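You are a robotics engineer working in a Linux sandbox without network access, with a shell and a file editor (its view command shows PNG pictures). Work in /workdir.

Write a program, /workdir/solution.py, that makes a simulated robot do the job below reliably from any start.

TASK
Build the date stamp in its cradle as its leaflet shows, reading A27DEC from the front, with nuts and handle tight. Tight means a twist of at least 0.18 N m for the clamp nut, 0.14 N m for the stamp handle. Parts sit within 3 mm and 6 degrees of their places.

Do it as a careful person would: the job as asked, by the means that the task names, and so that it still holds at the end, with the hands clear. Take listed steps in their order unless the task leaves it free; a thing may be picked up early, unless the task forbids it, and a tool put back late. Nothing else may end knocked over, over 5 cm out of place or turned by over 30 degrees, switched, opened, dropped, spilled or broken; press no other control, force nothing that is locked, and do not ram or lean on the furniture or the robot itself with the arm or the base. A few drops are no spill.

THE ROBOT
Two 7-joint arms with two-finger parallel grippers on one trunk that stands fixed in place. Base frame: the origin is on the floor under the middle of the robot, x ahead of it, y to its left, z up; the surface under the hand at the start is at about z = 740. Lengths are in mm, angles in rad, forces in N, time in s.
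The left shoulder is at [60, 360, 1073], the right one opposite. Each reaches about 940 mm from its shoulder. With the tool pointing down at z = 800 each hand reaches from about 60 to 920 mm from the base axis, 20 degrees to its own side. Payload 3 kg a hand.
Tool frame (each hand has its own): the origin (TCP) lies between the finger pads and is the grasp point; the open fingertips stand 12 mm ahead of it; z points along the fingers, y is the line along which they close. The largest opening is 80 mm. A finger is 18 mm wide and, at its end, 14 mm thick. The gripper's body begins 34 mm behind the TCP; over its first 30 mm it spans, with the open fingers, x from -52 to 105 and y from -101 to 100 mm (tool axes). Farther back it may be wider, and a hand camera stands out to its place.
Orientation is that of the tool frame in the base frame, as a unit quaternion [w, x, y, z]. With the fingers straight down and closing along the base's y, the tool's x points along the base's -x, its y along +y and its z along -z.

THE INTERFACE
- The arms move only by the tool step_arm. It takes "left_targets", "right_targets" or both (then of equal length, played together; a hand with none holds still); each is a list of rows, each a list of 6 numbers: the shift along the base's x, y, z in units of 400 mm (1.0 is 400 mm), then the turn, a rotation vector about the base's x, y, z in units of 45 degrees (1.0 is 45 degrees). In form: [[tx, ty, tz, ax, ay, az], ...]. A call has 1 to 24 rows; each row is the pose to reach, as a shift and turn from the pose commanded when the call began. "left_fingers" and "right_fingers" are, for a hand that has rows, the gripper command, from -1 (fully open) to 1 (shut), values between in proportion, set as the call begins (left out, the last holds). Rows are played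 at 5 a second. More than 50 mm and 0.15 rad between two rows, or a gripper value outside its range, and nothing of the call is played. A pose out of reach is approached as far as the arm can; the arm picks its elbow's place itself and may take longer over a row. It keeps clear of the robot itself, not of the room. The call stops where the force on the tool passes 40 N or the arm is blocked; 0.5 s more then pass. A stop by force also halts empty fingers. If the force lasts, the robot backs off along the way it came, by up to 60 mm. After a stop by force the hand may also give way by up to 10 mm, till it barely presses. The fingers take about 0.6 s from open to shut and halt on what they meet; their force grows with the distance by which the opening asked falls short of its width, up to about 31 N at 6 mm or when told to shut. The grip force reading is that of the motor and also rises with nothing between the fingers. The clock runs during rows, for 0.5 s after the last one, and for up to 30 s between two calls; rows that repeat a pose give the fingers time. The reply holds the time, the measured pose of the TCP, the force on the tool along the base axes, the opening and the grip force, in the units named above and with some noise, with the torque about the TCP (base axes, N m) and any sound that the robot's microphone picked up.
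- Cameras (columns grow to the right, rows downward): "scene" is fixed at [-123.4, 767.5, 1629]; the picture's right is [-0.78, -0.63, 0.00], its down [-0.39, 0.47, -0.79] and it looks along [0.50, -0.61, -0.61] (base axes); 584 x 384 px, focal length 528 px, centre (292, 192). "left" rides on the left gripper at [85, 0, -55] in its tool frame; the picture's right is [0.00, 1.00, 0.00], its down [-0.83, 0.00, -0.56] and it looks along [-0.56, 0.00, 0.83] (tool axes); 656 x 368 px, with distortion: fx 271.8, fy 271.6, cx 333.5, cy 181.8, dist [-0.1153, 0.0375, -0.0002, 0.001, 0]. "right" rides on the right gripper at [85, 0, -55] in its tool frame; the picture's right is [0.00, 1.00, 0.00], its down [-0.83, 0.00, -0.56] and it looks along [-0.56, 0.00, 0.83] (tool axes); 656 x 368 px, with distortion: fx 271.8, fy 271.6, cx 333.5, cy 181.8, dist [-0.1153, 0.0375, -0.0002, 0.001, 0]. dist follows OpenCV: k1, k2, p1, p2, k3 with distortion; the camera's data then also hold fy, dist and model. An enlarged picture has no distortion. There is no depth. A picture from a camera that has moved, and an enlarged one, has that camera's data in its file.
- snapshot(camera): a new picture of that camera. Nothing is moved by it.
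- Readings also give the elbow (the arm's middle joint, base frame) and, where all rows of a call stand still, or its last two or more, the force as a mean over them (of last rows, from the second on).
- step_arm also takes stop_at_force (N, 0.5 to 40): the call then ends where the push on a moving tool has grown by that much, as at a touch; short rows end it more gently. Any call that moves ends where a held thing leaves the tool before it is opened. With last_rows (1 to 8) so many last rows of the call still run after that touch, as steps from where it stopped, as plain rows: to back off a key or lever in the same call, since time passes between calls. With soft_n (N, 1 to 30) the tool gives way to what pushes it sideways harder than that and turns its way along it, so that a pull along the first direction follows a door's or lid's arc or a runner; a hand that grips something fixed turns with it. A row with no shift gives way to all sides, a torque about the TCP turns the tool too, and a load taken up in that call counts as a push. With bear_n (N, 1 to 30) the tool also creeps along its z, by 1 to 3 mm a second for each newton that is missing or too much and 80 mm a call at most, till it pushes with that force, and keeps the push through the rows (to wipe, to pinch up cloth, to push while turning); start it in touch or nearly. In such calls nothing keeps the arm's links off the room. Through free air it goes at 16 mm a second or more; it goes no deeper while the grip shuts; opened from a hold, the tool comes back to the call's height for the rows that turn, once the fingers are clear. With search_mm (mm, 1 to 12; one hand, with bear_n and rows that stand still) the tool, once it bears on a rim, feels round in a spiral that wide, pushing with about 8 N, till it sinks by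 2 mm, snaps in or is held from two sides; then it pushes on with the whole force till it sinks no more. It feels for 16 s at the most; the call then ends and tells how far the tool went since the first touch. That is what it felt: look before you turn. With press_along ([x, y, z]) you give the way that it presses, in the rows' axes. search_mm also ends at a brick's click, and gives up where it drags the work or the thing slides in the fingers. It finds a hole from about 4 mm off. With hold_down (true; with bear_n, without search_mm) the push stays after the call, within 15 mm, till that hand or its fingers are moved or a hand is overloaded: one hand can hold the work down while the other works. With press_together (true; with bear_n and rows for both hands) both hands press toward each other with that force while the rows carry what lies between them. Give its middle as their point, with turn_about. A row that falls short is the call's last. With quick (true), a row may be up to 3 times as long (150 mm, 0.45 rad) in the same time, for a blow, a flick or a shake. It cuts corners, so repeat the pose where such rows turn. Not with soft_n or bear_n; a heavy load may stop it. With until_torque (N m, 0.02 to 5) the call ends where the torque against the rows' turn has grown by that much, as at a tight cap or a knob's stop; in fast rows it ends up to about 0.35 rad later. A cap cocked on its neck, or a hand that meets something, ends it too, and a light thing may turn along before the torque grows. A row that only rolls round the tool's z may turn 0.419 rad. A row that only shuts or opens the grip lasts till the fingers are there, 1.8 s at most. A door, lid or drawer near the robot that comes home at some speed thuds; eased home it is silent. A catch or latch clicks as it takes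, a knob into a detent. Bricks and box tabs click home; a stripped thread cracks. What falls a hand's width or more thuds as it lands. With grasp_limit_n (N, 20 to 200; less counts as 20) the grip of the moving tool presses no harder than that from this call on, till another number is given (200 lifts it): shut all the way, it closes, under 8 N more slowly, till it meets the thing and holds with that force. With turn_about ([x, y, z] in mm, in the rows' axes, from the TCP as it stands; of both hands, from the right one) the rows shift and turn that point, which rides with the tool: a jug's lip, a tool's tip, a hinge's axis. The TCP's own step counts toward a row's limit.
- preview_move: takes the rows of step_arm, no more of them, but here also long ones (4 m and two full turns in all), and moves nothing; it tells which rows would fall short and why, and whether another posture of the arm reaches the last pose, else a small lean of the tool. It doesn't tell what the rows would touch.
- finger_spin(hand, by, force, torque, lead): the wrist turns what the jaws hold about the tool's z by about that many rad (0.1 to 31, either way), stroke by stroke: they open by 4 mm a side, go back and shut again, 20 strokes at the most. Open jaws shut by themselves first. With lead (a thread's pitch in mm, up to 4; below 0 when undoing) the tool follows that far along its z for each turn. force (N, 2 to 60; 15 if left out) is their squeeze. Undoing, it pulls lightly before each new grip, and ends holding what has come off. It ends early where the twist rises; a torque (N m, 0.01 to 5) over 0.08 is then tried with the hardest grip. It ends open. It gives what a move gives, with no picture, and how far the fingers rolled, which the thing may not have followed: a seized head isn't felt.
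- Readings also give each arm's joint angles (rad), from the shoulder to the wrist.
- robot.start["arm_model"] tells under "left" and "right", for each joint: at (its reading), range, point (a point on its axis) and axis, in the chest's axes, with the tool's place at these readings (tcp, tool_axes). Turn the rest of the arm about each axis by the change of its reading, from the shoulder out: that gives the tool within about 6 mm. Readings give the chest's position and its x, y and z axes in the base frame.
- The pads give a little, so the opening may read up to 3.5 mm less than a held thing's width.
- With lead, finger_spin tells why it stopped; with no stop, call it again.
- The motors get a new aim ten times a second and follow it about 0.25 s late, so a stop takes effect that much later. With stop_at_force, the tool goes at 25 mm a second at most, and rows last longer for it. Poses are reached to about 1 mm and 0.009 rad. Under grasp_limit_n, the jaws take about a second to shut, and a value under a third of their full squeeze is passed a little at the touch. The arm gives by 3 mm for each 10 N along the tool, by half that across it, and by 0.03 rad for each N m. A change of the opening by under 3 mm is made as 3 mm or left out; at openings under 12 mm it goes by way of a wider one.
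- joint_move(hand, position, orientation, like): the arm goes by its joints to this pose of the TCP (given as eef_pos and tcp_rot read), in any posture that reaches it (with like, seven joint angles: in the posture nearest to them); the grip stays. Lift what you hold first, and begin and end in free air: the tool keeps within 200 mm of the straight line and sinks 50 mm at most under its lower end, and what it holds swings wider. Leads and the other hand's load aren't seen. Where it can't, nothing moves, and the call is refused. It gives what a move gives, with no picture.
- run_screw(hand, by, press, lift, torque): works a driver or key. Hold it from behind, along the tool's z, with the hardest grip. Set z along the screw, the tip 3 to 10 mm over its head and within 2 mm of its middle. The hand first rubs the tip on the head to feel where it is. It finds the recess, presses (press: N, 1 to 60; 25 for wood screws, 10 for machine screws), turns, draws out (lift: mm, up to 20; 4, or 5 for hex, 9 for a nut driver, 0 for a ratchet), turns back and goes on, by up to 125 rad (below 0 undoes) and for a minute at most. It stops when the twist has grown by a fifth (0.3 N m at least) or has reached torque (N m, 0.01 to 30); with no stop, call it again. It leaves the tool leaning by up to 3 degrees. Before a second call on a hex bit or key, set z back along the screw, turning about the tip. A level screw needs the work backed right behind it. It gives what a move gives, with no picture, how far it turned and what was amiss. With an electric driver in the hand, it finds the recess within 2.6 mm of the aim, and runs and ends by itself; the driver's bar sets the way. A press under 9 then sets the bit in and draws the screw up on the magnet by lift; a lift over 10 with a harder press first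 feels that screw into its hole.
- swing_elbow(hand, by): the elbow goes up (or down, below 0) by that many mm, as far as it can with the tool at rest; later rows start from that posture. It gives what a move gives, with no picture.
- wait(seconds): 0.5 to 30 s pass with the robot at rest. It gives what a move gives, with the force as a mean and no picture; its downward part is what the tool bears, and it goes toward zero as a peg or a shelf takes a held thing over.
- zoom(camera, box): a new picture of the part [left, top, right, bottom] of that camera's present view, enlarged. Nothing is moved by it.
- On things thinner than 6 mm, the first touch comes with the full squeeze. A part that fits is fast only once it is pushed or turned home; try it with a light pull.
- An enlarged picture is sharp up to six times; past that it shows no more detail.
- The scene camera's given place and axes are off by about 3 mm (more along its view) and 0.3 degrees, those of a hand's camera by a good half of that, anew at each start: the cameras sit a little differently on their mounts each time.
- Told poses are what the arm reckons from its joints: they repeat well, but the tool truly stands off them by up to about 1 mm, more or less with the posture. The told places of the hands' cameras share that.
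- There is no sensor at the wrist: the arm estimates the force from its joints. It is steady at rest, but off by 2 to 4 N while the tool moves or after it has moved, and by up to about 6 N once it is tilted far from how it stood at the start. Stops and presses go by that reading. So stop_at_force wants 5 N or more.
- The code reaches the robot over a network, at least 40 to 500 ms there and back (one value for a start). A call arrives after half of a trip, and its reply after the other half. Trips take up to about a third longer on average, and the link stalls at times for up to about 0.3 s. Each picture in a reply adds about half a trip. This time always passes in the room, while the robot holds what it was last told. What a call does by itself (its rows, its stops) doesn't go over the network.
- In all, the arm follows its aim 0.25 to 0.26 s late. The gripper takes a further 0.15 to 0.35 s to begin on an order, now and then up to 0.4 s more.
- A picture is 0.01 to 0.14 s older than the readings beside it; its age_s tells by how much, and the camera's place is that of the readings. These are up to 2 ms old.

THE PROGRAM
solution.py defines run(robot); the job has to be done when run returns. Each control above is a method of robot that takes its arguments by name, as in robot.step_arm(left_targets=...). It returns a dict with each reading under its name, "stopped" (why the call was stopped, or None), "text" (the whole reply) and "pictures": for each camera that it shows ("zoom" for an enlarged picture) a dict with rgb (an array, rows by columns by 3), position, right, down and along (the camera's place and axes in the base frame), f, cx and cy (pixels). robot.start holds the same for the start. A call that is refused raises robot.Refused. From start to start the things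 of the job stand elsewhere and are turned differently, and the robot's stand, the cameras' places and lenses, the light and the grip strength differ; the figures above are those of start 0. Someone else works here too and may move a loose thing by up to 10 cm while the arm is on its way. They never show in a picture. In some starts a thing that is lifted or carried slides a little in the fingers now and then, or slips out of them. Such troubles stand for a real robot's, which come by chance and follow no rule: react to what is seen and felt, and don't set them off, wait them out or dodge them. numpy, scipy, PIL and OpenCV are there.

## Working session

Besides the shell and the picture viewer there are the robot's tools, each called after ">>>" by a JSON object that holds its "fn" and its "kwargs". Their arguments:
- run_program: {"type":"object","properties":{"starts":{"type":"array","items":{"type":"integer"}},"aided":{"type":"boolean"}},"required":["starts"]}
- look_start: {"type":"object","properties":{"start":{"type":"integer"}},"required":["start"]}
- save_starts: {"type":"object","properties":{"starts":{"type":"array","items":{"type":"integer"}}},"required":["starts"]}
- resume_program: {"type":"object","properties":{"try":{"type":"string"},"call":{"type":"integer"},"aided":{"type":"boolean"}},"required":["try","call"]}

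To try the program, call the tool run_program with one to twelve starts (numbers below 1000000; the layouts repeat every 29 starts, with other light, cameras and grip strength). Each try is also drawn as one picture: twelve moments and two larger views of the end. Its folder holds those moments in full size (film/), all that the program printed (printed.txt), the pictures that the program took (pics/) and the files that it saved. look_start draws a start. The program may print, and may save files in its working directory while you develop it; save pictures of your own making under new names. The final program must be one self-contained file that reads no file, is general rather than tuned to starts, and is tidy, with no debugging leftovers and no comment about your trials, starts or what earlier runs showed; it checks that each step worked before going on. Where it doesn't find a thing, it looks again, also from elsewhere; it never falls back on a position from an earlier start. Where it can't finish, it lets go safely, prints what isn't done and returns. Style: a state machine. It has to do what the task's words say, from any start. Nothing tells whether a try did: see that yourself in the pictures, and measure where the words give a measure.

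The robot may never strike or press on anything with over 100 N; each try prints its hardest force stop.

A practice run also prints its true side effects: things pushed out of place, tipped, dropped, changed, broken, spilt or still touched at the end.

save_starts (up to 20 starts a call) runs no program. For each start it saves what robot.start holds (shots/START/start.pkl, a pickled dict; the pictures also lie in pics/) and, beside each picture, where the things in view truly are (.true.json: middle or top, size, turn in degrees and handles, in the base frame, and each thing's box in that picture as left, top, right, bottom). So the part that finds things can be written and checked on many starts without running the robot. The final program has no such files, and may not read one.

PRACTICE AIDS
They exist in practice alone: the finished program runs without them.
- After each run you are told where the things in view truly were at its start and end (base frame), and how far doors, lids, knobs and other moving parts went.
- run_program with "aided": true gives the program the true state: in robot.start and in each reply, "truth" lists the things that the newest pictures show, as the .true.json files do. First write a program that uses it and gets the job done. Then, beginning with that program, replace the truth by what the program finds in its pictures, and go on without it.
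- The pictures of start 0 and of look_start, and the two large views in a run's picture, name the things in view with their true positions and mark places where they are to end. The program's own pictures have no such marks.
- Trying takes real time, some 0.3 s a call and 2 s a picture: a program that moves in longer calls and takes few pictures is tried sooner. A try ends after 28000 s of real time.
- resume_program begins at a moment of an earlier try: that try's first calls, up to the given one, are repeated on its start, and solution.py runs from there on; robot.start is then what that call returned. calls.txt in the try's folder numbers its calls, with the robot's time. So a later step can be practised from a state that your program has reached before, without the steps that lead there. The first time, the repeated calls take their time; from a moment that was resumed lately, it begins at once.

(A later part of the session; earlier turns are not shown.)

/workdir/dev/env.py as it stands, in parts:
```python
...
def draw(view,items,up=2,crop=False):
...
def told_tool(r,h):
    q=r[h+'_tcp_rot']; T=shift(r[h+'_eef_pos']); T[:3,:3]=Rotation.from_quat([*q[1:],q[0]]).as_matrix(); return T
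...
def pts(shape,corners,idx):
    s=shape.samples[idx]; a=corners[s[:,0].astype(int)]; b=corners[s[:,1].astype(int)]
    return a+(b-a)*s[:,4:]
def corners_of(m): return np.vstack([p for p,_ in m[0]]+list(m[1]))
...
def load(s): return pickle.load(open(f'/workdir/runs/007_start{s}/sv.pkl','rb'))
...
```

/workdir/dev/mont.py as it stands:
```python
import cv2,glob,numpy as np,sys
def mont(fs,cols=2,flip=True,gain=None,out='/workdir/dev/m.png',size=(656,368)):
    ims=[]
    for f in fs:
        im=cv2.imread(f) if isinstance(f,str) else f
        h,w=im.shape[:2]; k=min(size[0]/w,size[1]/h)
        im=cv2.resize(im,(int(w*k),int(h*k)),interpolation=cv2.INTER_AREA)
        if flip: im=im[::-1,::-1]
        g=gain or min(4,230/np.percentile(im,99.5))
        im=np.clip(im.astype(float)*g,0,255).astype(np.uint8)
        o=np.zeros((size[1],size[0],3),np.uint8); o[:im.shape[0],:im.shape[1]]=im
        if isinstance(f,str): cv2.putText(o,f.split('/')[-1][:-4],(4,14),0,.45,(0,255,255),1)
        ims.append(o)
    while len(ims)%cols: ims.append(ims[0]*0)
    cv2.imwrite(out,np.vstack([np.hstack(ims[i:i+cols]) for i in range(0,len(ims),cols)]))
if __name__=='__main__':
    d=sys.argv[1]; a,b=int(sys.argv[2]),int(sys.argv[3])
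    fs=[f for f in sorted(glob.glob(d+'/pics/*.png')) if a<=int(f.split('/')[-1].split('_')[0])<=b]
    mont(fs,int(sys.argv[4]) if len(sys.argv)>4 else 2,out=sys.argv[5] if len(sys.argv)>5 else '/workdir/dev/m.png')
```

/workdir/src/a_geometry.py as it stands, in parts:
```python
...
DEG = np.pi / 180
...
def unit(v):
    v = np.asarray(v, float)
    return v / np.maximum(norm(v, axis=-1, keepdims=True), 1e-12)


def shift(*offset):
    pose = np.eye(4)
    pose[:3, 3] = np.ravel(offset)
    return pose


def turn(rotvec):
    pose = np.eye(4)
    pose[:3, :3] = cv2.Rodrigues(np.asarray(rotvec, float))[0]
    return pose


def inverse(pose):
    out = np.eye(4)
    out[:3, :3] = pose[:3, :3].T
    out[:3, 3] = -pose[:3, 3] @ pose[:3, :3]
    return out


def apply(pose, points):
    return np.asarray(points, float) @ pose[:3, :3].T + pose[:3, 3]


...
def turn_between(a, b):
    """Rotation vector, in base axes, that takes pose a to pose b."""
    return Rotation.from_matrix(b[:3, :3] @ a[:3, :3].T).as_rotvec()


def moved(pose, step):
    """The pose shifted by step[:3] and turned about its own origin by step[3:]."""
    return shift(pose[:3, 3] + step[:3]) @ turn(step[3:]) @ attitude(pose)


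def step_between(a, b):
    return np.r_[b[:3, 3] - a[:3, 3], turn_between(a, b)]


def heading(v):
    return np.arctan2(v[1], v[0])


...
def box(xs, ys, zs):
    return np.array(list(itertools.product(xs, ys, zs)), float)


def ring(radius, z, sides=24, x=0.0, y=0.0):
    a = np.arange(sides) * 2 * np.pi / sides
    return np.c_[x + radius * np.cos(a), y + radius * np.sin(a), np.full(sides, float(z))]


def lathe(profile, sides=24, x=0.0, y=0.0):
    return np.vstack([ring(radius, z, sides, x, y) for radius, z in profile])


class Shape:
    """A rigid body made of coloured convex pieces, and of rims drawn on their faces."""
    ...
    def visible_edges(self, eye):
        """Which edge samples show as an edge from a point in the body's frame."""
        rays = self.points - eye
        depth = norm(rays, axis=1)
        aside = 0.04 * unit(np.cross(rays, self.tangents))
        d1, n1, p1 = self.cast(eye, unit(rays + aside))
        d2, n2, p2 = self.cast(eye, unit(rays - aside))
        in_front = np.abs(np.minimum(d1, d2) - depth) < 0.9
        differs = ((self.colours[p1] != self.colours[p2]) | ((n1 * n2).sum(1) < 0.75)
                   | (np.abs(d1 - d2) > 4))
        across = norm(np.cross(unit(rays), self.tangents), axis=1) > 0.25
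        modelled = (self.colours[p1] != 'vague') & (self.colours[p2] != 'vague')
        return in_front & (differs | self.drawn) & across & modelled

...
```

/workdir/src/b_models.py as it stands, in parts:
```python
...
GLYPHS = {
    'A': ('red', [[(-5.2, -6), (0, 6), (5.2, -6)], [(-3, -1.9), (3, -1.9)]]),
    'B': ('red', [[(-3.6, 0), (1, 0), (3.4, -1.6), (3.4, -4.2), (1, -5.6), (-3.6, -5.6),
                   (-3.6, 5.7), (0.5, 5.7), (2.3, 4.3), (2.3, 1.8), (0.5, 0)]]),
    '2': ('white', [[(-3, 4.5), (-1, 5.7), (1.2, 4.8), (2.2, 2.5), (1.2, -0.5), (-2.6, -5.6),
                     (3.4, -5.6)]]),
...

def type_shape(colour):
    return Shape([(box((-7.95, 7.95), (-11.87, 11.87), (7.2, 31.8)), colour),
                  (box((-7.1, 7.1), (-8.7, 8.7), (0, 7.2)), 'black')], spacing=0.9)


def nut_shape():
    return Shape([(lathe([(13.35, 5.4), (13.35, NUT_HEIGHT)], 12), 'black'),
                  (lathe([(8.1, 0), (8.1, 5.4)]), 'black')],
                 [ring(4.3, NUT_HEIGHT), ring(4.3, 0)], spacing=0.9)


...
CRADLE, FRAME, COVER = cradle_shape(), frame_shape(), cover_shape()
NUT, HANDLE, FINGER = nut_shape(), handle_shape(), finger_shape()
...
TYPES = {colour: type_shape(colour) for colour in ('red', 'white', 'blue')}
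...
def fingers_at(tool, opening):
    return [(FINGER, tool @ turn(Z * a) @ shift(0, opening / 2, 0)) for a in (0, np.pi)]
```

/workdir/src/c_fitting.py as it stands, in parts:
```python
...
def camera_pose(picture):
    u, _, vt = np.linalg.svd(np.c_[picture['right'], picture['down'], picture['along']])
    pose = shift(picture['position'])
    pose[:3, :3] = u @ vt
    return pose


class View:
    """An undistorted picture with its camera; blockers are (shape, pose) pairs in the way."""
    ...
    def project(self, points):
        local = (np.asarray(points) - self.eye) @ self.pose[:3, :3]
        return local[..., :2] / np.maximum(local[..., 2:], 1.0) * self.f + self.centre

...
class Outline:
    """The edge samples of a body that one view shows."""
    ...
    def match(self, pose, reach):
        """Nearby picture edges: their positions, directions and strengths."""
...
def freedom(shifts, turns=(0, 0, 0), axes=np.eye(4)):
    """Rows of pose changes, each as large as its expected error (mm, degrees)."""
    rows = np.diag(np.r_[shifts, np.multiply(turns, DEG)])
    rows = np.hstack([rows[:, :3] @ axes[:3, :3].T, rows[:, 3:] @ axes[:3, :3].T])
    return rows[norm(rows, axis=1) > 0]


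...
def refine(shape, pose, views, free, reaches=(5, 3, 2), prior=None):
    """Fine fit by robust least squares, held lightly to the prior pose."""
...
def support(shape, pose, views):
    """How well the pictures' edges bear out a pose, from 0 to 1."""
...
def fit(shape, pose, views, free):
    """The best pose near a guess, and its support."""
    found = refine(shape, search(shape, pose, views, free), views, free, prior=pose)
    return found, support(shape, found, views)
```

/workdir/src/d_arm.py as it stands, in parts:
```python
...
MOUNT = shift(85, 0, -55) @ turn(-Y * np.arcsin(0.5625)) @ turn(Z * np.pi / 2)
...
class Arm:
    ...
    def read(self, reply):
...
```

```bash
cd /workdir && head -14 runs/010_start0/printed.txt; cat > dev/q1.py <<'E'
exec(open('dev/env.py').read())
log=pickle.load(open('runs/010_start0/log.pkl','rb'))
K=np.array([1,1,1,57.3,57.3,57.3])
def desc(T): return np.r_[T[:3,3],heading(T[:3,0])/DEG,turn_between(turn(Z*heading(T[:3,0])),T)[:2]/DEG]
def V(e,mount=None): return View(e['c'],e['tool']@(e['mount'] if mount is None else mount),fingers_at(e['tool'],e['opening']))
if __name__=='__main__':
  for i,e in enumerate(log):
    tag,P=e['tag']
    if tag=='cradle':
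        p,s=fit(CRADLE,P,[V(e)],freedom((2,2,2),(.5,.5,.5))); print(i,e['side'],desc(e['tool'])[2:4],desc(p),round(s,2),(step_between(MOUNT,inverse(e['tool'])@camera_pose(e['c']))*K))
    elif tag[0] in 'A2F':
        sh=FRAME if tag[0]=='F' else TYPES[GLYPHS[tag[0]][0]]
        p,s=fit(sh,P,[V(e)],freedom((2,2,2),(.3,.3,1))); print(i,tag,desc(p),round(s,2),(inverse(e['tool'])@p)[:3,3])
E
python3 dev/q1.py
```

```text
A
(0, 0) [-0.07 -0.66 -0.47  0.05 -0.2  -0.16] [0.  0.5 0.6] [-0.07 -0.26  0.07]
(0, 0.6) [ 0.43  0.14 -0.47 -0.04 -0.12 -0.16] [-1.9 -1.7  6.2] [ 0.01 -0.19  0.06]
(0, 1.2) [ 0.13  0.24 -0.27 -0.28  0.28 -0.15] [-0.1 -1.2 -0.7] [-0.01 -0.2   0.05]
(0, 1.8) [ 0.33  0.34 -0.57  0.05 -0.2  -0.16] [ 0.5 -2.   0.2] [ 0.26 -0.1   0.08]
(0, 2.4) [ 0.73  2.74 19.63 -0.2   0.2  -0.07] [-0.6 -0.7 -0.6] [ 0.11 -0.18  0.11]
(0, -0.6) [-0.07 -1.16 -0.57  0.13 -0.12 -0.16] [-0.7 -1.7  0.4] [ 0.1  -0.29  0.01]
(0, -1.2) [-0.07 -1.46 -0.67  0.13 -0.12 -0.16] [ 0.2 -0.9 -1. ] [ 0.06 -0.1   0.07]
(0, -1.8) [ 0.13 -1.26 -0.67  0.13 -0.12 -0.16] [-0.8 -1.5 -0.3] [ 0.17 -0.39  0.09]
(0, -2.4) [ 0.23 -1.26  8.83  0.13 -0.12  0.01] [-0.3  1.5 -1.7] [-0.01 -0.3   0.09]
(1, 0) [ 1.03 -0.86 -0.47 -0.28  0.28 -0.15] [-0.6 -1.8  1. ] [ 0.1  -0.06 -0.04]
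(2, 0) [ 1.43  0.24 -0.67  0.21 -0.04 -0.16] [-1.4 -1.5 -0.2] [ 0.05 -0.25  0.12]
(-1, 0) [-0.17 -0.56 -0.67  0.13 -0.12 -0.16] [-0.3 -1.   1.1] [ 0.05 -0.31  0.16]
(-2, 0) [-1.77 -0.36 11.23  0.13 -0.12 -0.16] [-1.3 -1.   0.5] [ 0.2  -0.23  0.01]
4 left [815.    89.84] [635.96 -74.89 740.29 -90.06  -0.02  -0.14] 0.61 [-0.18  0.28  0.68 -0.03  0.03 -0.16]
5 left [899.9   89.84] [635.83 -75.16 740.12 -90.08  -0.04  -0.01] 0.64 [ 0.12  0.28  0.38 -0.02  0.03 -0.18]
6 left [900.4 180. ] [636.32 -74.92 739.8  -90.09  -0.09  -0.02] 0.56 [-0.41  0.5   0.23 -0.05  0.01 -0.11]
7 left [814.9 180. ] [636.23 -75.   740.24 -89.97  -0.06  -0.11] 0.65 [-0.11  0.6   0.23 -0.06  0.02 -0.11]
8 left [ 829.9  -120.25] [635.96 -74.55 740.38 -90.12  -0.26  -0.12] 0.6 [-0.06  0.41  0.56 -0.04 -0.08 -0.12]
9 right [815.2  -90.16] [634.76 -74.78 739.23 -90.1   -0.09  -0.1 ] 0.62 [ 0.43  1.08  0.28  0.08  0.1  -0.12]
10 right [899.9  -90.16] [635.16 -74.39 739.28 -90.13  -0.1   -0.07] 0.63 [ 0.83  1.08  0.08  0.06  0.12 -0.1 ]
11 right [ 900.3  -179.77] [634.94 -75.13 738.86 -90.05  -0.08   0.07] 0.58 [ 0.71  0.94  0.07 -0.01 -0.01 -0.05]
12 right [ 814.9  -179.77] [635.   -75.02 739.33 -90.07  -0.08   0.01] 0.59 [ 1.01  0.84  0.27 -0.01 -0.03 -0.04]
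13 right [830.2 120.1] [634.69 -75.18 739.64 -90.11   0.06   0.07] 0.56 [ 0.53  0.97  0.19 -0.03  0.09 -0.09]
14 F60 [ 475.68 -178.81  740.74  -98.92    0.     -0.  ] 0.64 [-0.58  0.2  74.46]
15 F25 [ 475.7  -178.65  740.36  -98.92    0.03    0.01] 0.65 [ 0.51  0.08 39.44]
16 F00 [ 475.66 -178.97  740.59  -98.93    0.1    -0.  ] 0.62 [ 0.31 -0.29 14.71]
17 Fshut [ 475.22 -178.94  740.63  -99.09    0.07   -0.02] 0.61 [ 0.33  0.05 14.67]
18 Fheld [ 475.25 -179.19  800.52  -99.1     0.13   -0.03] 0.58 [ 0.08  0.06 14.78]
19 Fset [635.08 -75.32 760.55 -90.14   0.07  -0.04] 0.64 [ 0.28  0.   14.75]
20 Fset [635.34 -75.15 760.67 -90.1   -0.04  -0.  ] 0.66 [ 0.53  0.38 74.83]
21 A60 [ 723.17  314.55  741.78 -129.76   -0.06    0.08] 0.68 [-0.14  0.06 91.53]
22 A25 [ 723.37  314.6   741.18 -129.84   -0.02    0.04] 0.63 [ 0.69 -0.18 57.62]
23 A00 [ 723.63  314.68  741.12 -129.82    0.03    0.05] 0.64 [ 0.54  0.43 32.49]
24 Ashut [ 721.43  313.26  739.67 -130.05   -0.01   -0.05] 0.63 [-1.89 -0.41 33.92]
25 Aheld [ 722.1   312.31  800.56 -130.13   -0.01   -0.05] 0.65 [-1.94  0.38 33.93]
42 260 [520.07  26.28 741.56 -25.72   0.1    0.13] 0.71 [-0.29 -0.07 91.34]
43 225 [518.13  27.44 738.56 -25.6   -0.03  -0.07] 0.65 [-0.88 -0.29 59.54]
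44 200 [517.68  27.14 739.05 -25.69  -0.03  -0.06] 0.57 [-1.34  0.48 34.45]
45 2shut [517.68  27.01 739.29 -25.72  -0.02  -0.03] 0.59 [-1.24  0.46 34.31]
46 2held [518.63  27.6  799.66 -25.73  -0.02   0.06] 0.58 [-0.77 -0.3  33.74]
```

```bash
cd /workdir && cat > dev/q2.py <<'E'
__name__='x'; exec(open('dev/q1.py').read())
ims=[]
for i in (23,24,44,46):
    e=log[i]; tag,P=e['tag']; sh=TYPES[GLYPHS[tag[0]][0]]; v=V(e)
    p,s=fit(sh,P,[v],freedom((2,2,2),(.3,.3,1))); ims.append(draw(v,[(sh,p)]))
    d=unit(v.eye-apply(p,sh.middle)); o=[]
    for k in np.arange(-2,7):
        q=refine(sh,shift(d*k)@p,[v],freedom((2,2,2),(.3,.3,1))); o.append('%.1f:%.2f'%((q[:3,3]-p[:3,3])@d,support(sh,q,[v])))
    print(i,*o)
mont(ims,2,gain=1,size=(800,455))
E
python3 dev/q2.py
```

```text
23 -0.0:0.64 0.0:0.64 0.0:0.64 0.1:0.64 0.1:0.64 0.1:0.64 0.2:0.64 0.4:0.64 5.7:0.31
24 -0.2:0.63 -0.2:0.63 -0.1:0.63 -0.0:0.63 0.0:0.64 1.5:0.57 3.5:0.60 3.8:0.59 3.9:0.59
44 -0.2:0.56 -0.1:0.56 -0.1:0.57 0.3:0.56 0.8:0.56 0.9:0.56 3.6:0.47 3.8:0.46 4.1:0.46
46 -1.4:0.62 -1.1:0.62 -0.6:0.60 -0.0:0.58 2.7:0.61 3.0:0.60 3.1:0.59 3.3:0.59 3.5:0.59
```

View /workdir/dev/m.png

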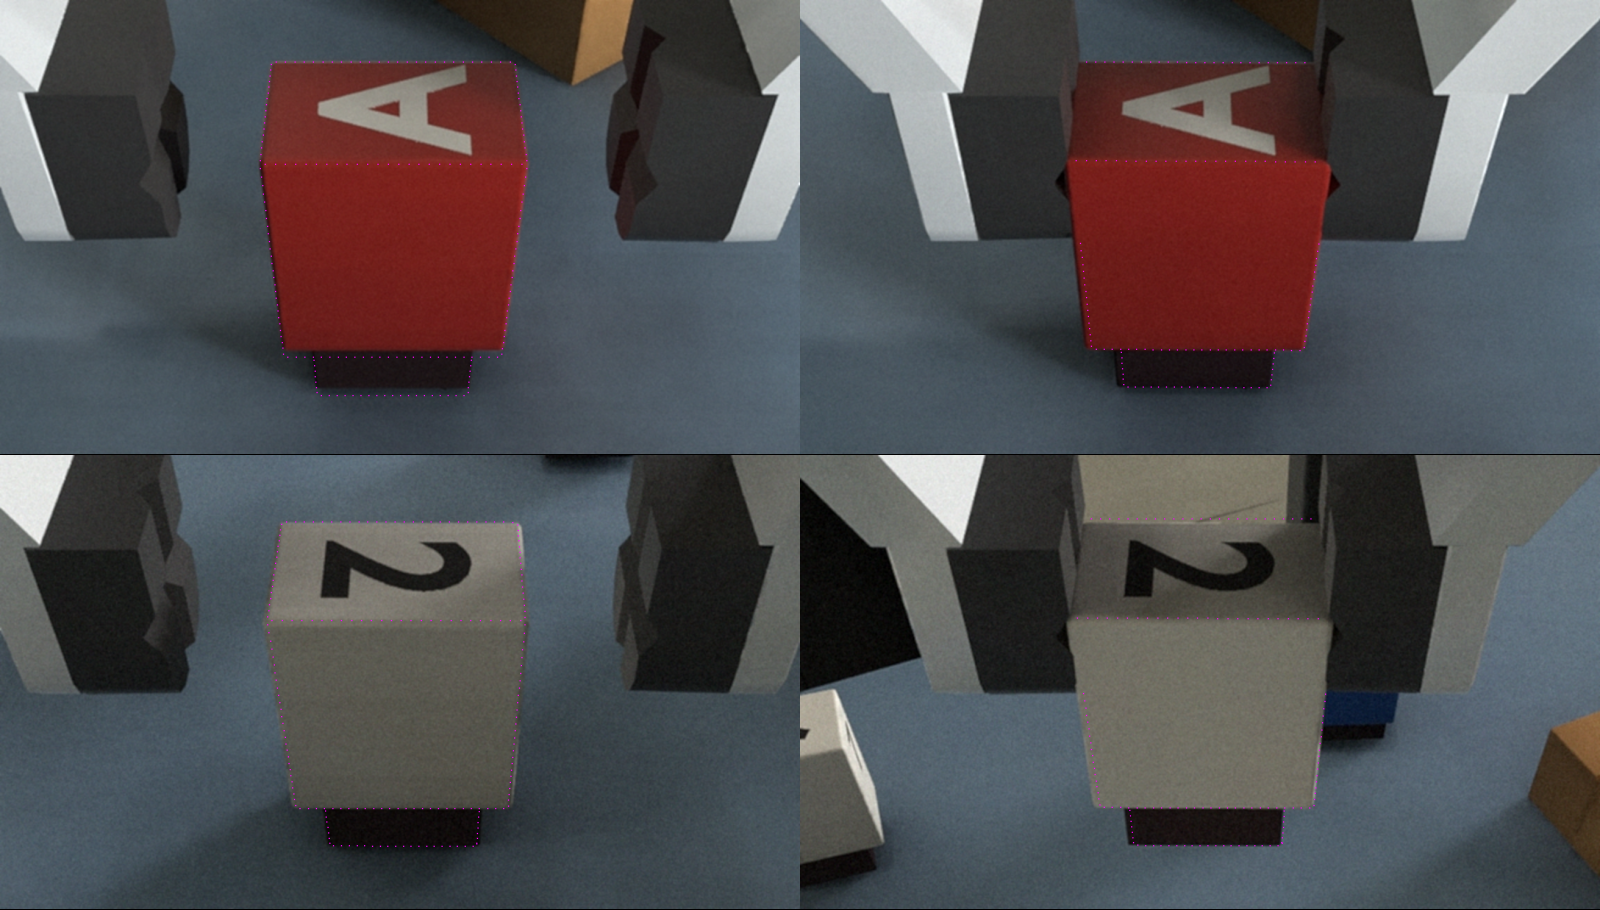

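```bash
cd /workdir && cat >> dev/env.py <<'E'
K=np.array([1,1,1,57.3,57.3,57.3])
def desc(T): return np.r_[T[:3,3],heading(T[:3,0])/DEG,turn_between(turn(Z*heading(T[:3,0])),T)[:2]/DEG]
def V(e,mount=None): return View(e['c'],e['tool']@(e['mount'] if mount is None else mount),fingers_at(e['tool'],e['opening']))
def measure2(make,par,fixed,groups,free,reaches=(8,6,4,3,2,2),spacing=1.,sig=1.,jit=.12):
    """groups: (pose, views); views of a group share the pose up to a small jitter"""
    names=[k for k in par if k not in fixed]; par0=dict(par); nf=len(free); views=[v for _,vs in groups for v in vs]; gi=[i for i,(_,vs) in enumerate(groups) for v in vs]
    n0=len(names); n1=n0+nf*len(groups); x=np.zeros(n1+3*len(views))
    def un(x):
        p=dict(par0); p.update({k:par0[k]+x[i] for i,k in enumerate(names)})
        return p,[shift(x[n1+3*j:][:3]*jit)@moved(groups[g][0],x[n0+nf*g:][:nf]@free) for j,g in enumerate(gi)]
    for reach in reaches:
        par,P=un(x); sh=Shape(*make(**par),spacing=spacing); M=[]
        for T,v in zip(P,views):
            o=Outline(sh,T,v,1500); M.append((o,*o.match(T,reach)))
        def res(x):
            p,P=un(x); c=corners_of(make(**p)); r=[]
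            for T,(o,uv,ac,w) in zip(P,M):
                e=((o.view.project(apply(T,pts(sh,c,o.index)))-uv)*ac).sum(1); s=.35*reach
                r.append(.4*w*np.sign(e)*s*np.sqrt(np.log1p((e/s)**2)))
            return np.r_[np.concatenate(r),x[:n0]/sig,x[n0:]]
        s=least_squares(res,x,method='trf',max_nfev=8); x=s.x
    par,P=un(x); sh=Shape(*make(**par),spacing=spacing)
    sd=np.sqrt(np.diag(np.linalg.inv(s.jac.T@s.jac)))
    print(' '.join('%s=%.2f(%.2f)'%(k,par[k],sd[i]) for i,k in enumerate(names)))
    print('support',np.array([support(sh,T,[v]) for T,v in zip(P,views)]),'jitter',np.abs(x[n1:]).max()*jit)
    return sh,P,par
def geo0(tag):
    cal=pickle.load(open('/workdir/dev/cal0.pkl','rb'))
    return cal,[e for e in pickle.load(open('/workdir/runs/006_start0/geo.pkl','rb')) if e['tag']==tag]
E
cat > dev/q3.py <<'E'
exec(open('dev/env.py').read())
log=pickle.load(open('runs/010_start0/log.pkl','rb'))
mounts={e['side']:e['mount'] for e in log}
def rbox(x,y,z0,z1,b):
    return np.vstack([box((-x+b*i,x-b*i),(-y+b*j,y-b*j),(z0+b*k,z1-b*k)) for i,j,k in 1-np.eye(3)])
def make(x,y,z0,z1,b,fx,fy):
    return [(rbox(x,y,z0,z1,b),'red'),(box((-fx,fx),(-fy,fy),(0,z0)),'black')],[]
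Shape.visible_edges.__code__=Shape.visible_edges.__code__.replace(co_consts=tuple(0.69 if c==0.75 else c for c in Shape.visible_edges.__code__.co_consts))
cal,g=geo0('two'); vs=[View(e['c'],told_tool(e['r'],e['h'])@mounts[e['h']],fingers_at(told_tool(e['r'],e['h']),80)) for e in g]
par=dict(x=8,y=12,z0=7,z1=32,b=.35,fx=7.1,fy=8.7); sh=Shape(*make(**par),spacing=1)
groups=[(log[22]['tag'][1],[V(log[i]) for i in (21,22,23)]),(log[43]['tag'][1],[V(log[i]) for i in (42,43,44)])]
groups+=[(log[43]['tag'][1],[v for v,e in zip(vs,g) if e['h']==h]) for h in set(e['h'] for e in g)]
groups=[(fit(sh,p,v,freedom((2,2,2),(.2,.2,1)))[0],v) for p,v in groups]
for fixed in ((),('x','y','z1')):
    sh,P,_=measure2(make,par,fixed,groups,freedom((2,2,2),(.2,.2,1)))
    print(desc(P[0]),desc(P[3]),desc(P[-1]))
for i in (21,22,23,24,25,42,43,44,45,46):
    e=log[i]; p,s=fit(sh,e['tag'][1],[V(e)],freedom((2,2,2),(.3,.3,1))); print(i,e['tag'][0],desc(p),round(s,2),(inverse(e['tool'])@p)[:3,3])
E
python3 dev/q3.py
```

```text
x=8.03(0.04) y=12.00(0.03) z0=6.70(0.14) z1=30.87(0.14) b=0.42(0.08) fx=7.14(0.08) fy=8.76(0.05)
support [0.86 0.86 0.84 0.85 0.82 0.71 0.88 0.89 0.87 0.84 0.89] jitter 0.17287932918979995
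[ 723.17  314.5   741.91 -129.75    0.02   -0.  ] [519.92  26.32 741.52 -25.7    0.06   0.03] [521.11  26.38 742.24 -25.7   -0.13  -0.11]
z0=7.77(0.11) b=0.43(0.06) fx=6.54(0.07) fy=8.85(0.05)
support [0.86 0.86 0.82 0.85 0.82 0.69 0.87 0.85 0.85 0.74 0.89] jitter 0.17020705284397583
[ 723.16  314.49  740.81 -129.72   -0.01    0.02] [519.92  26.32 740.43 -25.67   0.05   0.06] [521.07  26.4  741.16 -25.63  -0.09  -0.04]
21 A60 [ 723.11  314.46  740.67 -129.79    0.03   -0.02] 0.87 [-0.26  0.06 92.63]
22 A25 [ 723.01  314.18  740.83 -129.79    0.      0.04] 0.86 [ 0.13 -0.19 57.97]
23 A00 [ 723.36  314.35  740.84 -129.79    0.      0.05] 0.82 [ 0.12  0.44 32.76]
24 Ashut [ 723.02  314.54  740.88 -130.03   -0.05   -0.03] 0.81 [ 0.12 -0.01 32.72]
25 Aheld [ 723.16  314.18  801.84 -130.14   -0.06   -0.04] 0.81 [ 0.18 -0.01 32.67]
42 260 [519.98  26.31 740.48 -25.73   0.05   0.  ] 0.85 [-0.38 -0.05 92.42]
43 225 [519.78  26.3  740.44 -25.69   0.02   0.02] 0.82 [ 1.1   0.03 57.66]
44 200 [519.53  26.33 740.28 -25.7    0.02   0.01] 0.7 [ 0.67  0.42 33.22]
45 2shut [519.66  26.52 740.46 -25.65  -0.05   0.02] 0.77 [ 0.75  0.06 33.14]
46 2held [519.78  26.65 800.15 -25.59  -0.05   0.03] 0.75 [ 0.68  0.06 33.25]
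```

```bash
cd /workdir && sed -i 's/sum(1) < 0.75/sum(1) < 0.69/' src/a_geometry.py && python3 - <<'E'
s=open('src/b_models.py').read()
a=s.index('def type_shape'); b=s.index('def nut_shape')
s=s[:a]+'''def type_shape(colour):
    body = [box((x - 8, 8 - x), (y - 12, 12 - y), (7.85 + z, 32 - z))
            for x, y, z in 0.4 * (1 - np.eye(3))]
    return Shape([(np.vstack(body), colour), (box((-7.1, 7.1), (-8.75, 8.75), (1.1, 7.85)), 'black'),
                  (box((-5, 5), (-6.5, 6.5), (0, 1.1)), 'vague')], spacing=0.9)


'''+s[b:]
open('src/b_models.py','w').write(s)
E
cat > dev/q4.py <<'E'
exec(open('dev/env.py').read())
log=pickle.load(open('runs/010_start0/log.pkl','rb'))
mounts={e['side']:e['mount'] for e in log}
def G(tag):
    cal,g=geo0(tag); out={}
    for e in g: out.setdefault(e['h'],[]).append(View(e['c'],told_tool(e['r'],e['h'])@mounts[e['h']],fingers_at(told_tool(e['r'],e['h']),80)))
    return list(out.values())
def at(x,y,z,yaw): return shift(x,y,z)@turn(Z*yaw*DEG)
def cradle(px,py,p0,p1,pz,xi,xo,xs,yi,yo,c,zc,zt,sx,sy,sz):
    def wall(xs, ys, top_xs, top_ys):
        return np.vstack([box(xs, ys, (9, zc)), box(top_xs, top_ys, (zt,))]), 'green'
    pieces = [(box((-px,px), (-py,py), (p0,p1)), 'green')]
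    for s in (-1, 1):
        x = (s * xs, s * xi)
        pieces.append((box(x, (-yi,yi), (9, pz)), 'green'))
        pieces.append(wall((s * xi, s * xo), (-yo,yo), (s * (xi+c), s * xo), (-yo,yo)))
        for t in (-1, 1):
            pieces.append(wall(x, (t * yi, t * yo), x, (t * (yi+c), t * yo)))
            pieces.append((lathe([(3.5, 9), (3.5, sz)], 12, s * sx, t * sy), 'stud'))
    return pieces,[]
if __name__=='__main__':
  groups=[(at(636,-75,740.2,-90),[V(log[i]) for i in range(4,9)]),(at(635,-75,739.3,-90),[V(log[i]) for i in range(9,14)])]
  groups=[(shift(0,0,1)@fit(CRADLE,p,v,freedom((1,1,1),(.2,.2,.5)))[0],v) for p,v in groups]
  sh,P,_=measure2(cradle,dict(px=114.5,py=41.7,p0=.5,p1=11,pz=20,xi=86.7,xo=94.2,xs=64.2,yi=20.5,yo=27,c=1.9,zc=24.3,zt=30,sx=106.2,sy=33,sz=13.2),('zt',),groups,freedom((2,2,2),(.2,.2,1)),reaches=(4,3,2),spacing=2)
  print(desc(P[0]),desc(P[-1]))
  ims=[draw(groups[0][1][3],[(sh,P[3])],crop=True)]
  def nut(R,b,z0,H,r,h):
    return [(lathe([(R-b,z0),(R, z0+b), (R,H-b),(R-b,H)], 12), 'black'),(lathe([(r, 0), (r, z0)]), 'black')],[ring(h,H),ring(h,0)]
  vs=G('nut')[0]; print(len(vs),[v.eye for v in vs][0])
  p=max((fit(NUT,at(x,y,740,a),vs,freedom((2,2,1),(0,0,5))) for x,y in ((724,-193),(628,-234)) for a in (0,10,20)),key=lambda r:r[1])[0]
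  sh,P,_=measure2(nut,dict(R=13.4,b=.3,z0=5.4,H=18,r=8.1,h=4.3),('H',),[(p,vs)],freedom((2,2,2),(.2,.2,3)),spacing=.9); print(desc(P[0]))
  ims+=[draw(v,[(sh,p)],crop=True) for v,p in zip(vs,P)][:3]
  for v in vs: q,s=fit(sh,P[0],[v],freedom((2,2,2),(.2,.2,3))); print(desc(q),s)
  mont(ims,2,gain=1)
E
python3 dev/q4.py
```

```text
px=114.02(0.17) py=41.54(0.07) p0=0.20(0.42) p1=11.32(0.18) pz=19.72(0.19) xi=86.41(0.09) xo=93.86(0.12) xs=64.01(0.09) yi=20.39(0.10) yo=26.93(0.08) c=1.93(0.10) zc=24.58(0.81) sx=105.88(0.21) sy=32.97(0.15) sz=13.26(0.30)
support [0.6  0.64 0.57 0.66 0.6  0.62 0.6  0.58 0.6  0.55] jitter 0.1283847249038256
[635.95 -74.76 741.47 -90.06  -0.14  -0.1 ] [634.76 -74.96 740.58 -90.11  -0.12   0.05]
4 [ 615.43 -235.89  919.8 ]
R=13.54(0.02) b=0.00(0.03) z0=5.95(0.07) r=8.05(0.12) h=4.32(0.04)
support [0.8  0.79 0.81 0.76] jitter 0.1597844383072637
[ 628.07 -234.47  740.24   10.52   -0.09    0.01]
[ 628.08 -234.46  740.24   10.45   -0.09    0.01] 0.7964926209955667
[ 628.08 -234.63  740.43   10.59   -0.09    0.02] 0.7898165441852134
[ 628.03 -234.39  739.96   10.51   -0.09   -0.  ] 0.8078568621315132
[ 627.84 -234.31  740.32   10.4    -0.08    0.02] 0.7655775744704855
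```

View /workdir/dev/m.png

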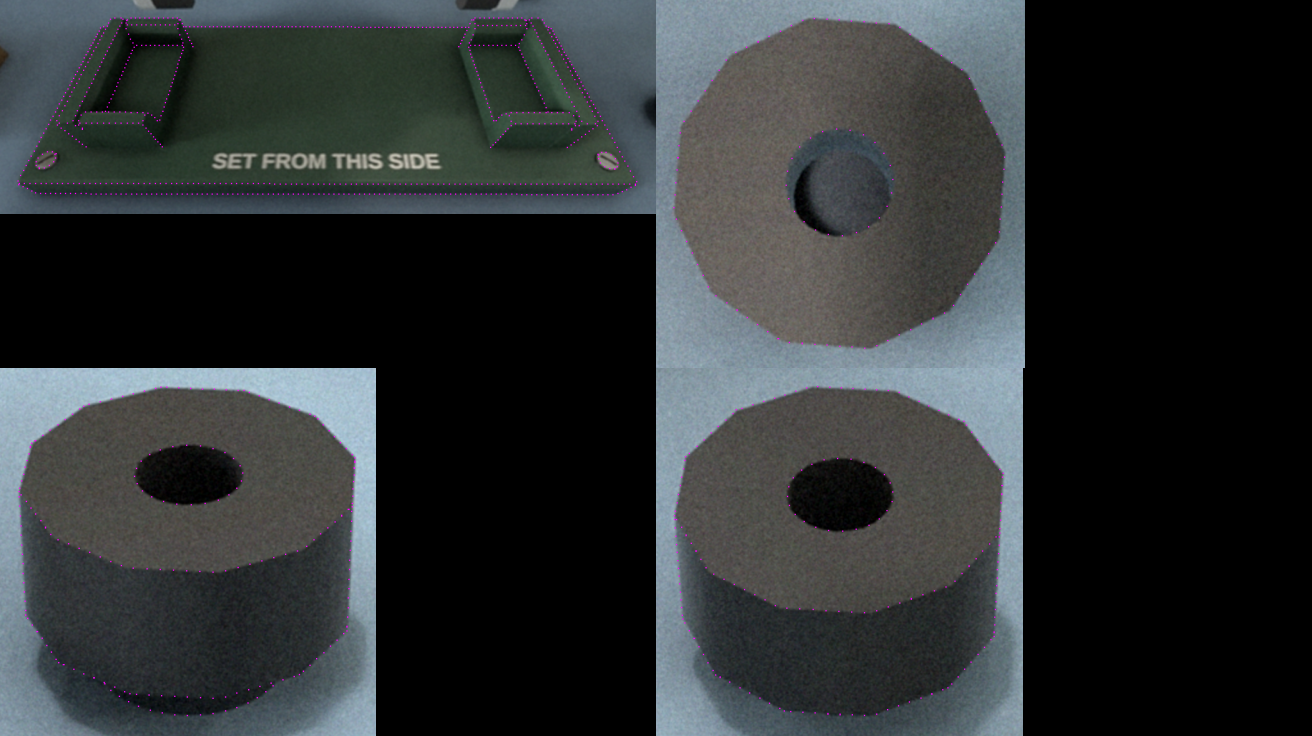

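```bash
cd /workdir && cat > dev/q5.py <<'E'
__name__='x'; exec(open('dev/q4.py').read())
def frame(L,W,yi,yt,xi,xt,zc,H,sx,sr,sz,sc,pitch,d,dt):
    def bar(xs, ys, top_xs, top_ys):
        return np.vstack([box(xs, ys, (0, zc)), box(top_xs, top_ys, (H,))]), 'steel'
    pieces, inner = [], (-yi,yi)
    for s in (-1, 1):
        pieces.append(bar((-L, L), (s * yi, s * W), (-L,L), (s * yt, s * W)))
        pieces.append(bar((s * xi, s * L), inner, (s * xt, s * L), inner))
        pieces.append((lathe([(sr, 15), (sr, sz-sc), (sr-sc, sz)], 16, s * sx), 'stud'))
    for x in np.arange(-2, 3) * pitch:
        pieces.append(bar((x - d, x + d), inner, (x - dt, x + dt), inner))
    return pieces,[]
groups=[(log[15]['tag'][1],[V(log[i]) for i in (14,15,16)])]+[(log[15]['tag'][1],v) for v in G('frame')]
groups=[(fit(FRAME,p,v,freedom((1,1,1),(.2,.2,.5)))[0],v) for p,v in groups]
sh,P,_=measure2(frame,dict(L=86,W=20,yi=12.4,yt=13.2,xi=57.2,xt=57.9,zc=13.5,H=16,sx=73,sr=4,sz=44,sc=1,pitch=19.5,d=1.25,dt=.65),('H',),groups,freedom((2,2,2),(.2,.2,1)),reaches=(4,3,2),spacing=2)
print(desc(P[0]),desc(P[-1]))
ims=[]
def handle(r0,z0,r1,r2,z2,r3,z3,r4,z4,r5,z5,r6,z6,r7,z7,h):
    return [(lathe([(r0, 0), (r0, z0)]), 'brass'),(lathe([(r1, z0), (r2,z2)]), 'red'),(lathe([(r2,z2), (r3,z3)]), 'red'),
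      (lathe([(r3,z3), (r4,z4), (r5,z5),(r6,z6),(r7,z7)]), 'red')],[ring(h, 0)]
vs=G('handle')[0]
best=[]
for a in (85,-95,175,-5):
    p=shift(790,-415,755)@turn(Z*a*DEG)@turn(Y*84*DEG)@shift(0,0,-36.5); best.append(fit(HANDLE,p,vs,freedom((2,2,2),(3,3,0),p)))
p=max(best,key=lambda r:r[1])[0]; print([round(b[1],2) for b in best],len(vs))
sh,P,_=measure2(handle,dict(r0=11.25,z0=12,r1=11,r2=7.5,z2=23,r3=9.1,z3=36,r4=16.75,z4=47.8,r5=16.75,z5=65,r6=13,z6=70,r7=8,z7=73,h=4),(),[(p,vs)],freedom((2,2,2),(2,2,0),p),spacing=1.2,sig=2)
ims+=[draw(v,[(sh,p)],crop=True) for v,p in zip(vs,P)][:4]
def cover(L,W,T,r,z,c,h,hx):
    return [(box((-L,L), (-W,W), (0, T)), 'clear'),(lathe([(r, T), (r, z-c),(r-c,z)], 16), 'stud')],[ring(h, T, 16, x) for x in (-hx,hx)]
vs=G('cover')[0]
best=[]
for a in (7,-7):
    p=shift(557,-459,759)@turn(Z*113*DEG)@turn(Y*a*DEG)@shift(0,0,-8.5); best.append(fit(COVER,p,vs,freedom((2,2,2),(2,1,1),p)))
p=max(best,key=lambda r:r[1])[0]; print([round(b[1],2) for b in best],len(vs))
sh,P,_=measure2(cover,dict(L=86,W=18,T=6,r=3,z=17,c=.7,h=4.8,hx=73),(),[(p,vs)],freedom((2,2,2),(2,2,2),p),spacing=1.)
ims+=[draw(v,[(sh,p)],crop=True) for v,p in zip(vs,P)][:2]
mont(ims,2,gain=1)
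E
python3 dev/q5.py
```

```text
L=86.10(0.07) W=19.97(0.03) yi=12.35(0.04) yt=13.22(0.03) xi=57.22(0.15) xt=57.91(0.09) zc=12.91(0.80) sx=73.15(0.08) sr=3.96(0.06) sz=44.06(0.65) sc=1.02(0.68) pitch=19.52(0.03) d=1.30(0.07) dt=0.67(0.03)
support [0.64 0.66 0.63 0.74 0.59 0.69 0.59 0.6  0.61 0.82 0.66 0.68 0.71] jitter 0.3085795977588345
[ 475.68 -178.72  740.55  -98.92    0.08    0.01] [ 475.41 -179.36  740.    -98.93   -0.05   -0.08]
[0.15, 0.58, 0.06, 0.05] 4
r0=11.27(0.09) z0=12.11(0.10) r1=11.38(0.13) r2=7.47(0.19) z2=22.79(0.70) r3=9.07(0.31) z3=35.74(0.70) r4=16.57(0.13) z4=48.13(0.41) r5=16.57(0.12) z5=65.74(0.21) r6=12.41(1.53) z6=69.11(1.21) r7=8.33(0.60) z7=72.15(0.21) h=4.13(0.36)
support [0.62 0.63 0.66 0.64] jitter 0.11556049938926839
[0.17, 0.43] 4
L=86.35(0.14) W=18.09(0.08) T=6.94(0.18) r=3.04(0.21) z=17.11(0.73) c=0.55(0.75) h=4.79(0.24) hx=73.42(0.32)
support [0.59 0.65 0.38 0.46] jitter 0.2206013316932379
```

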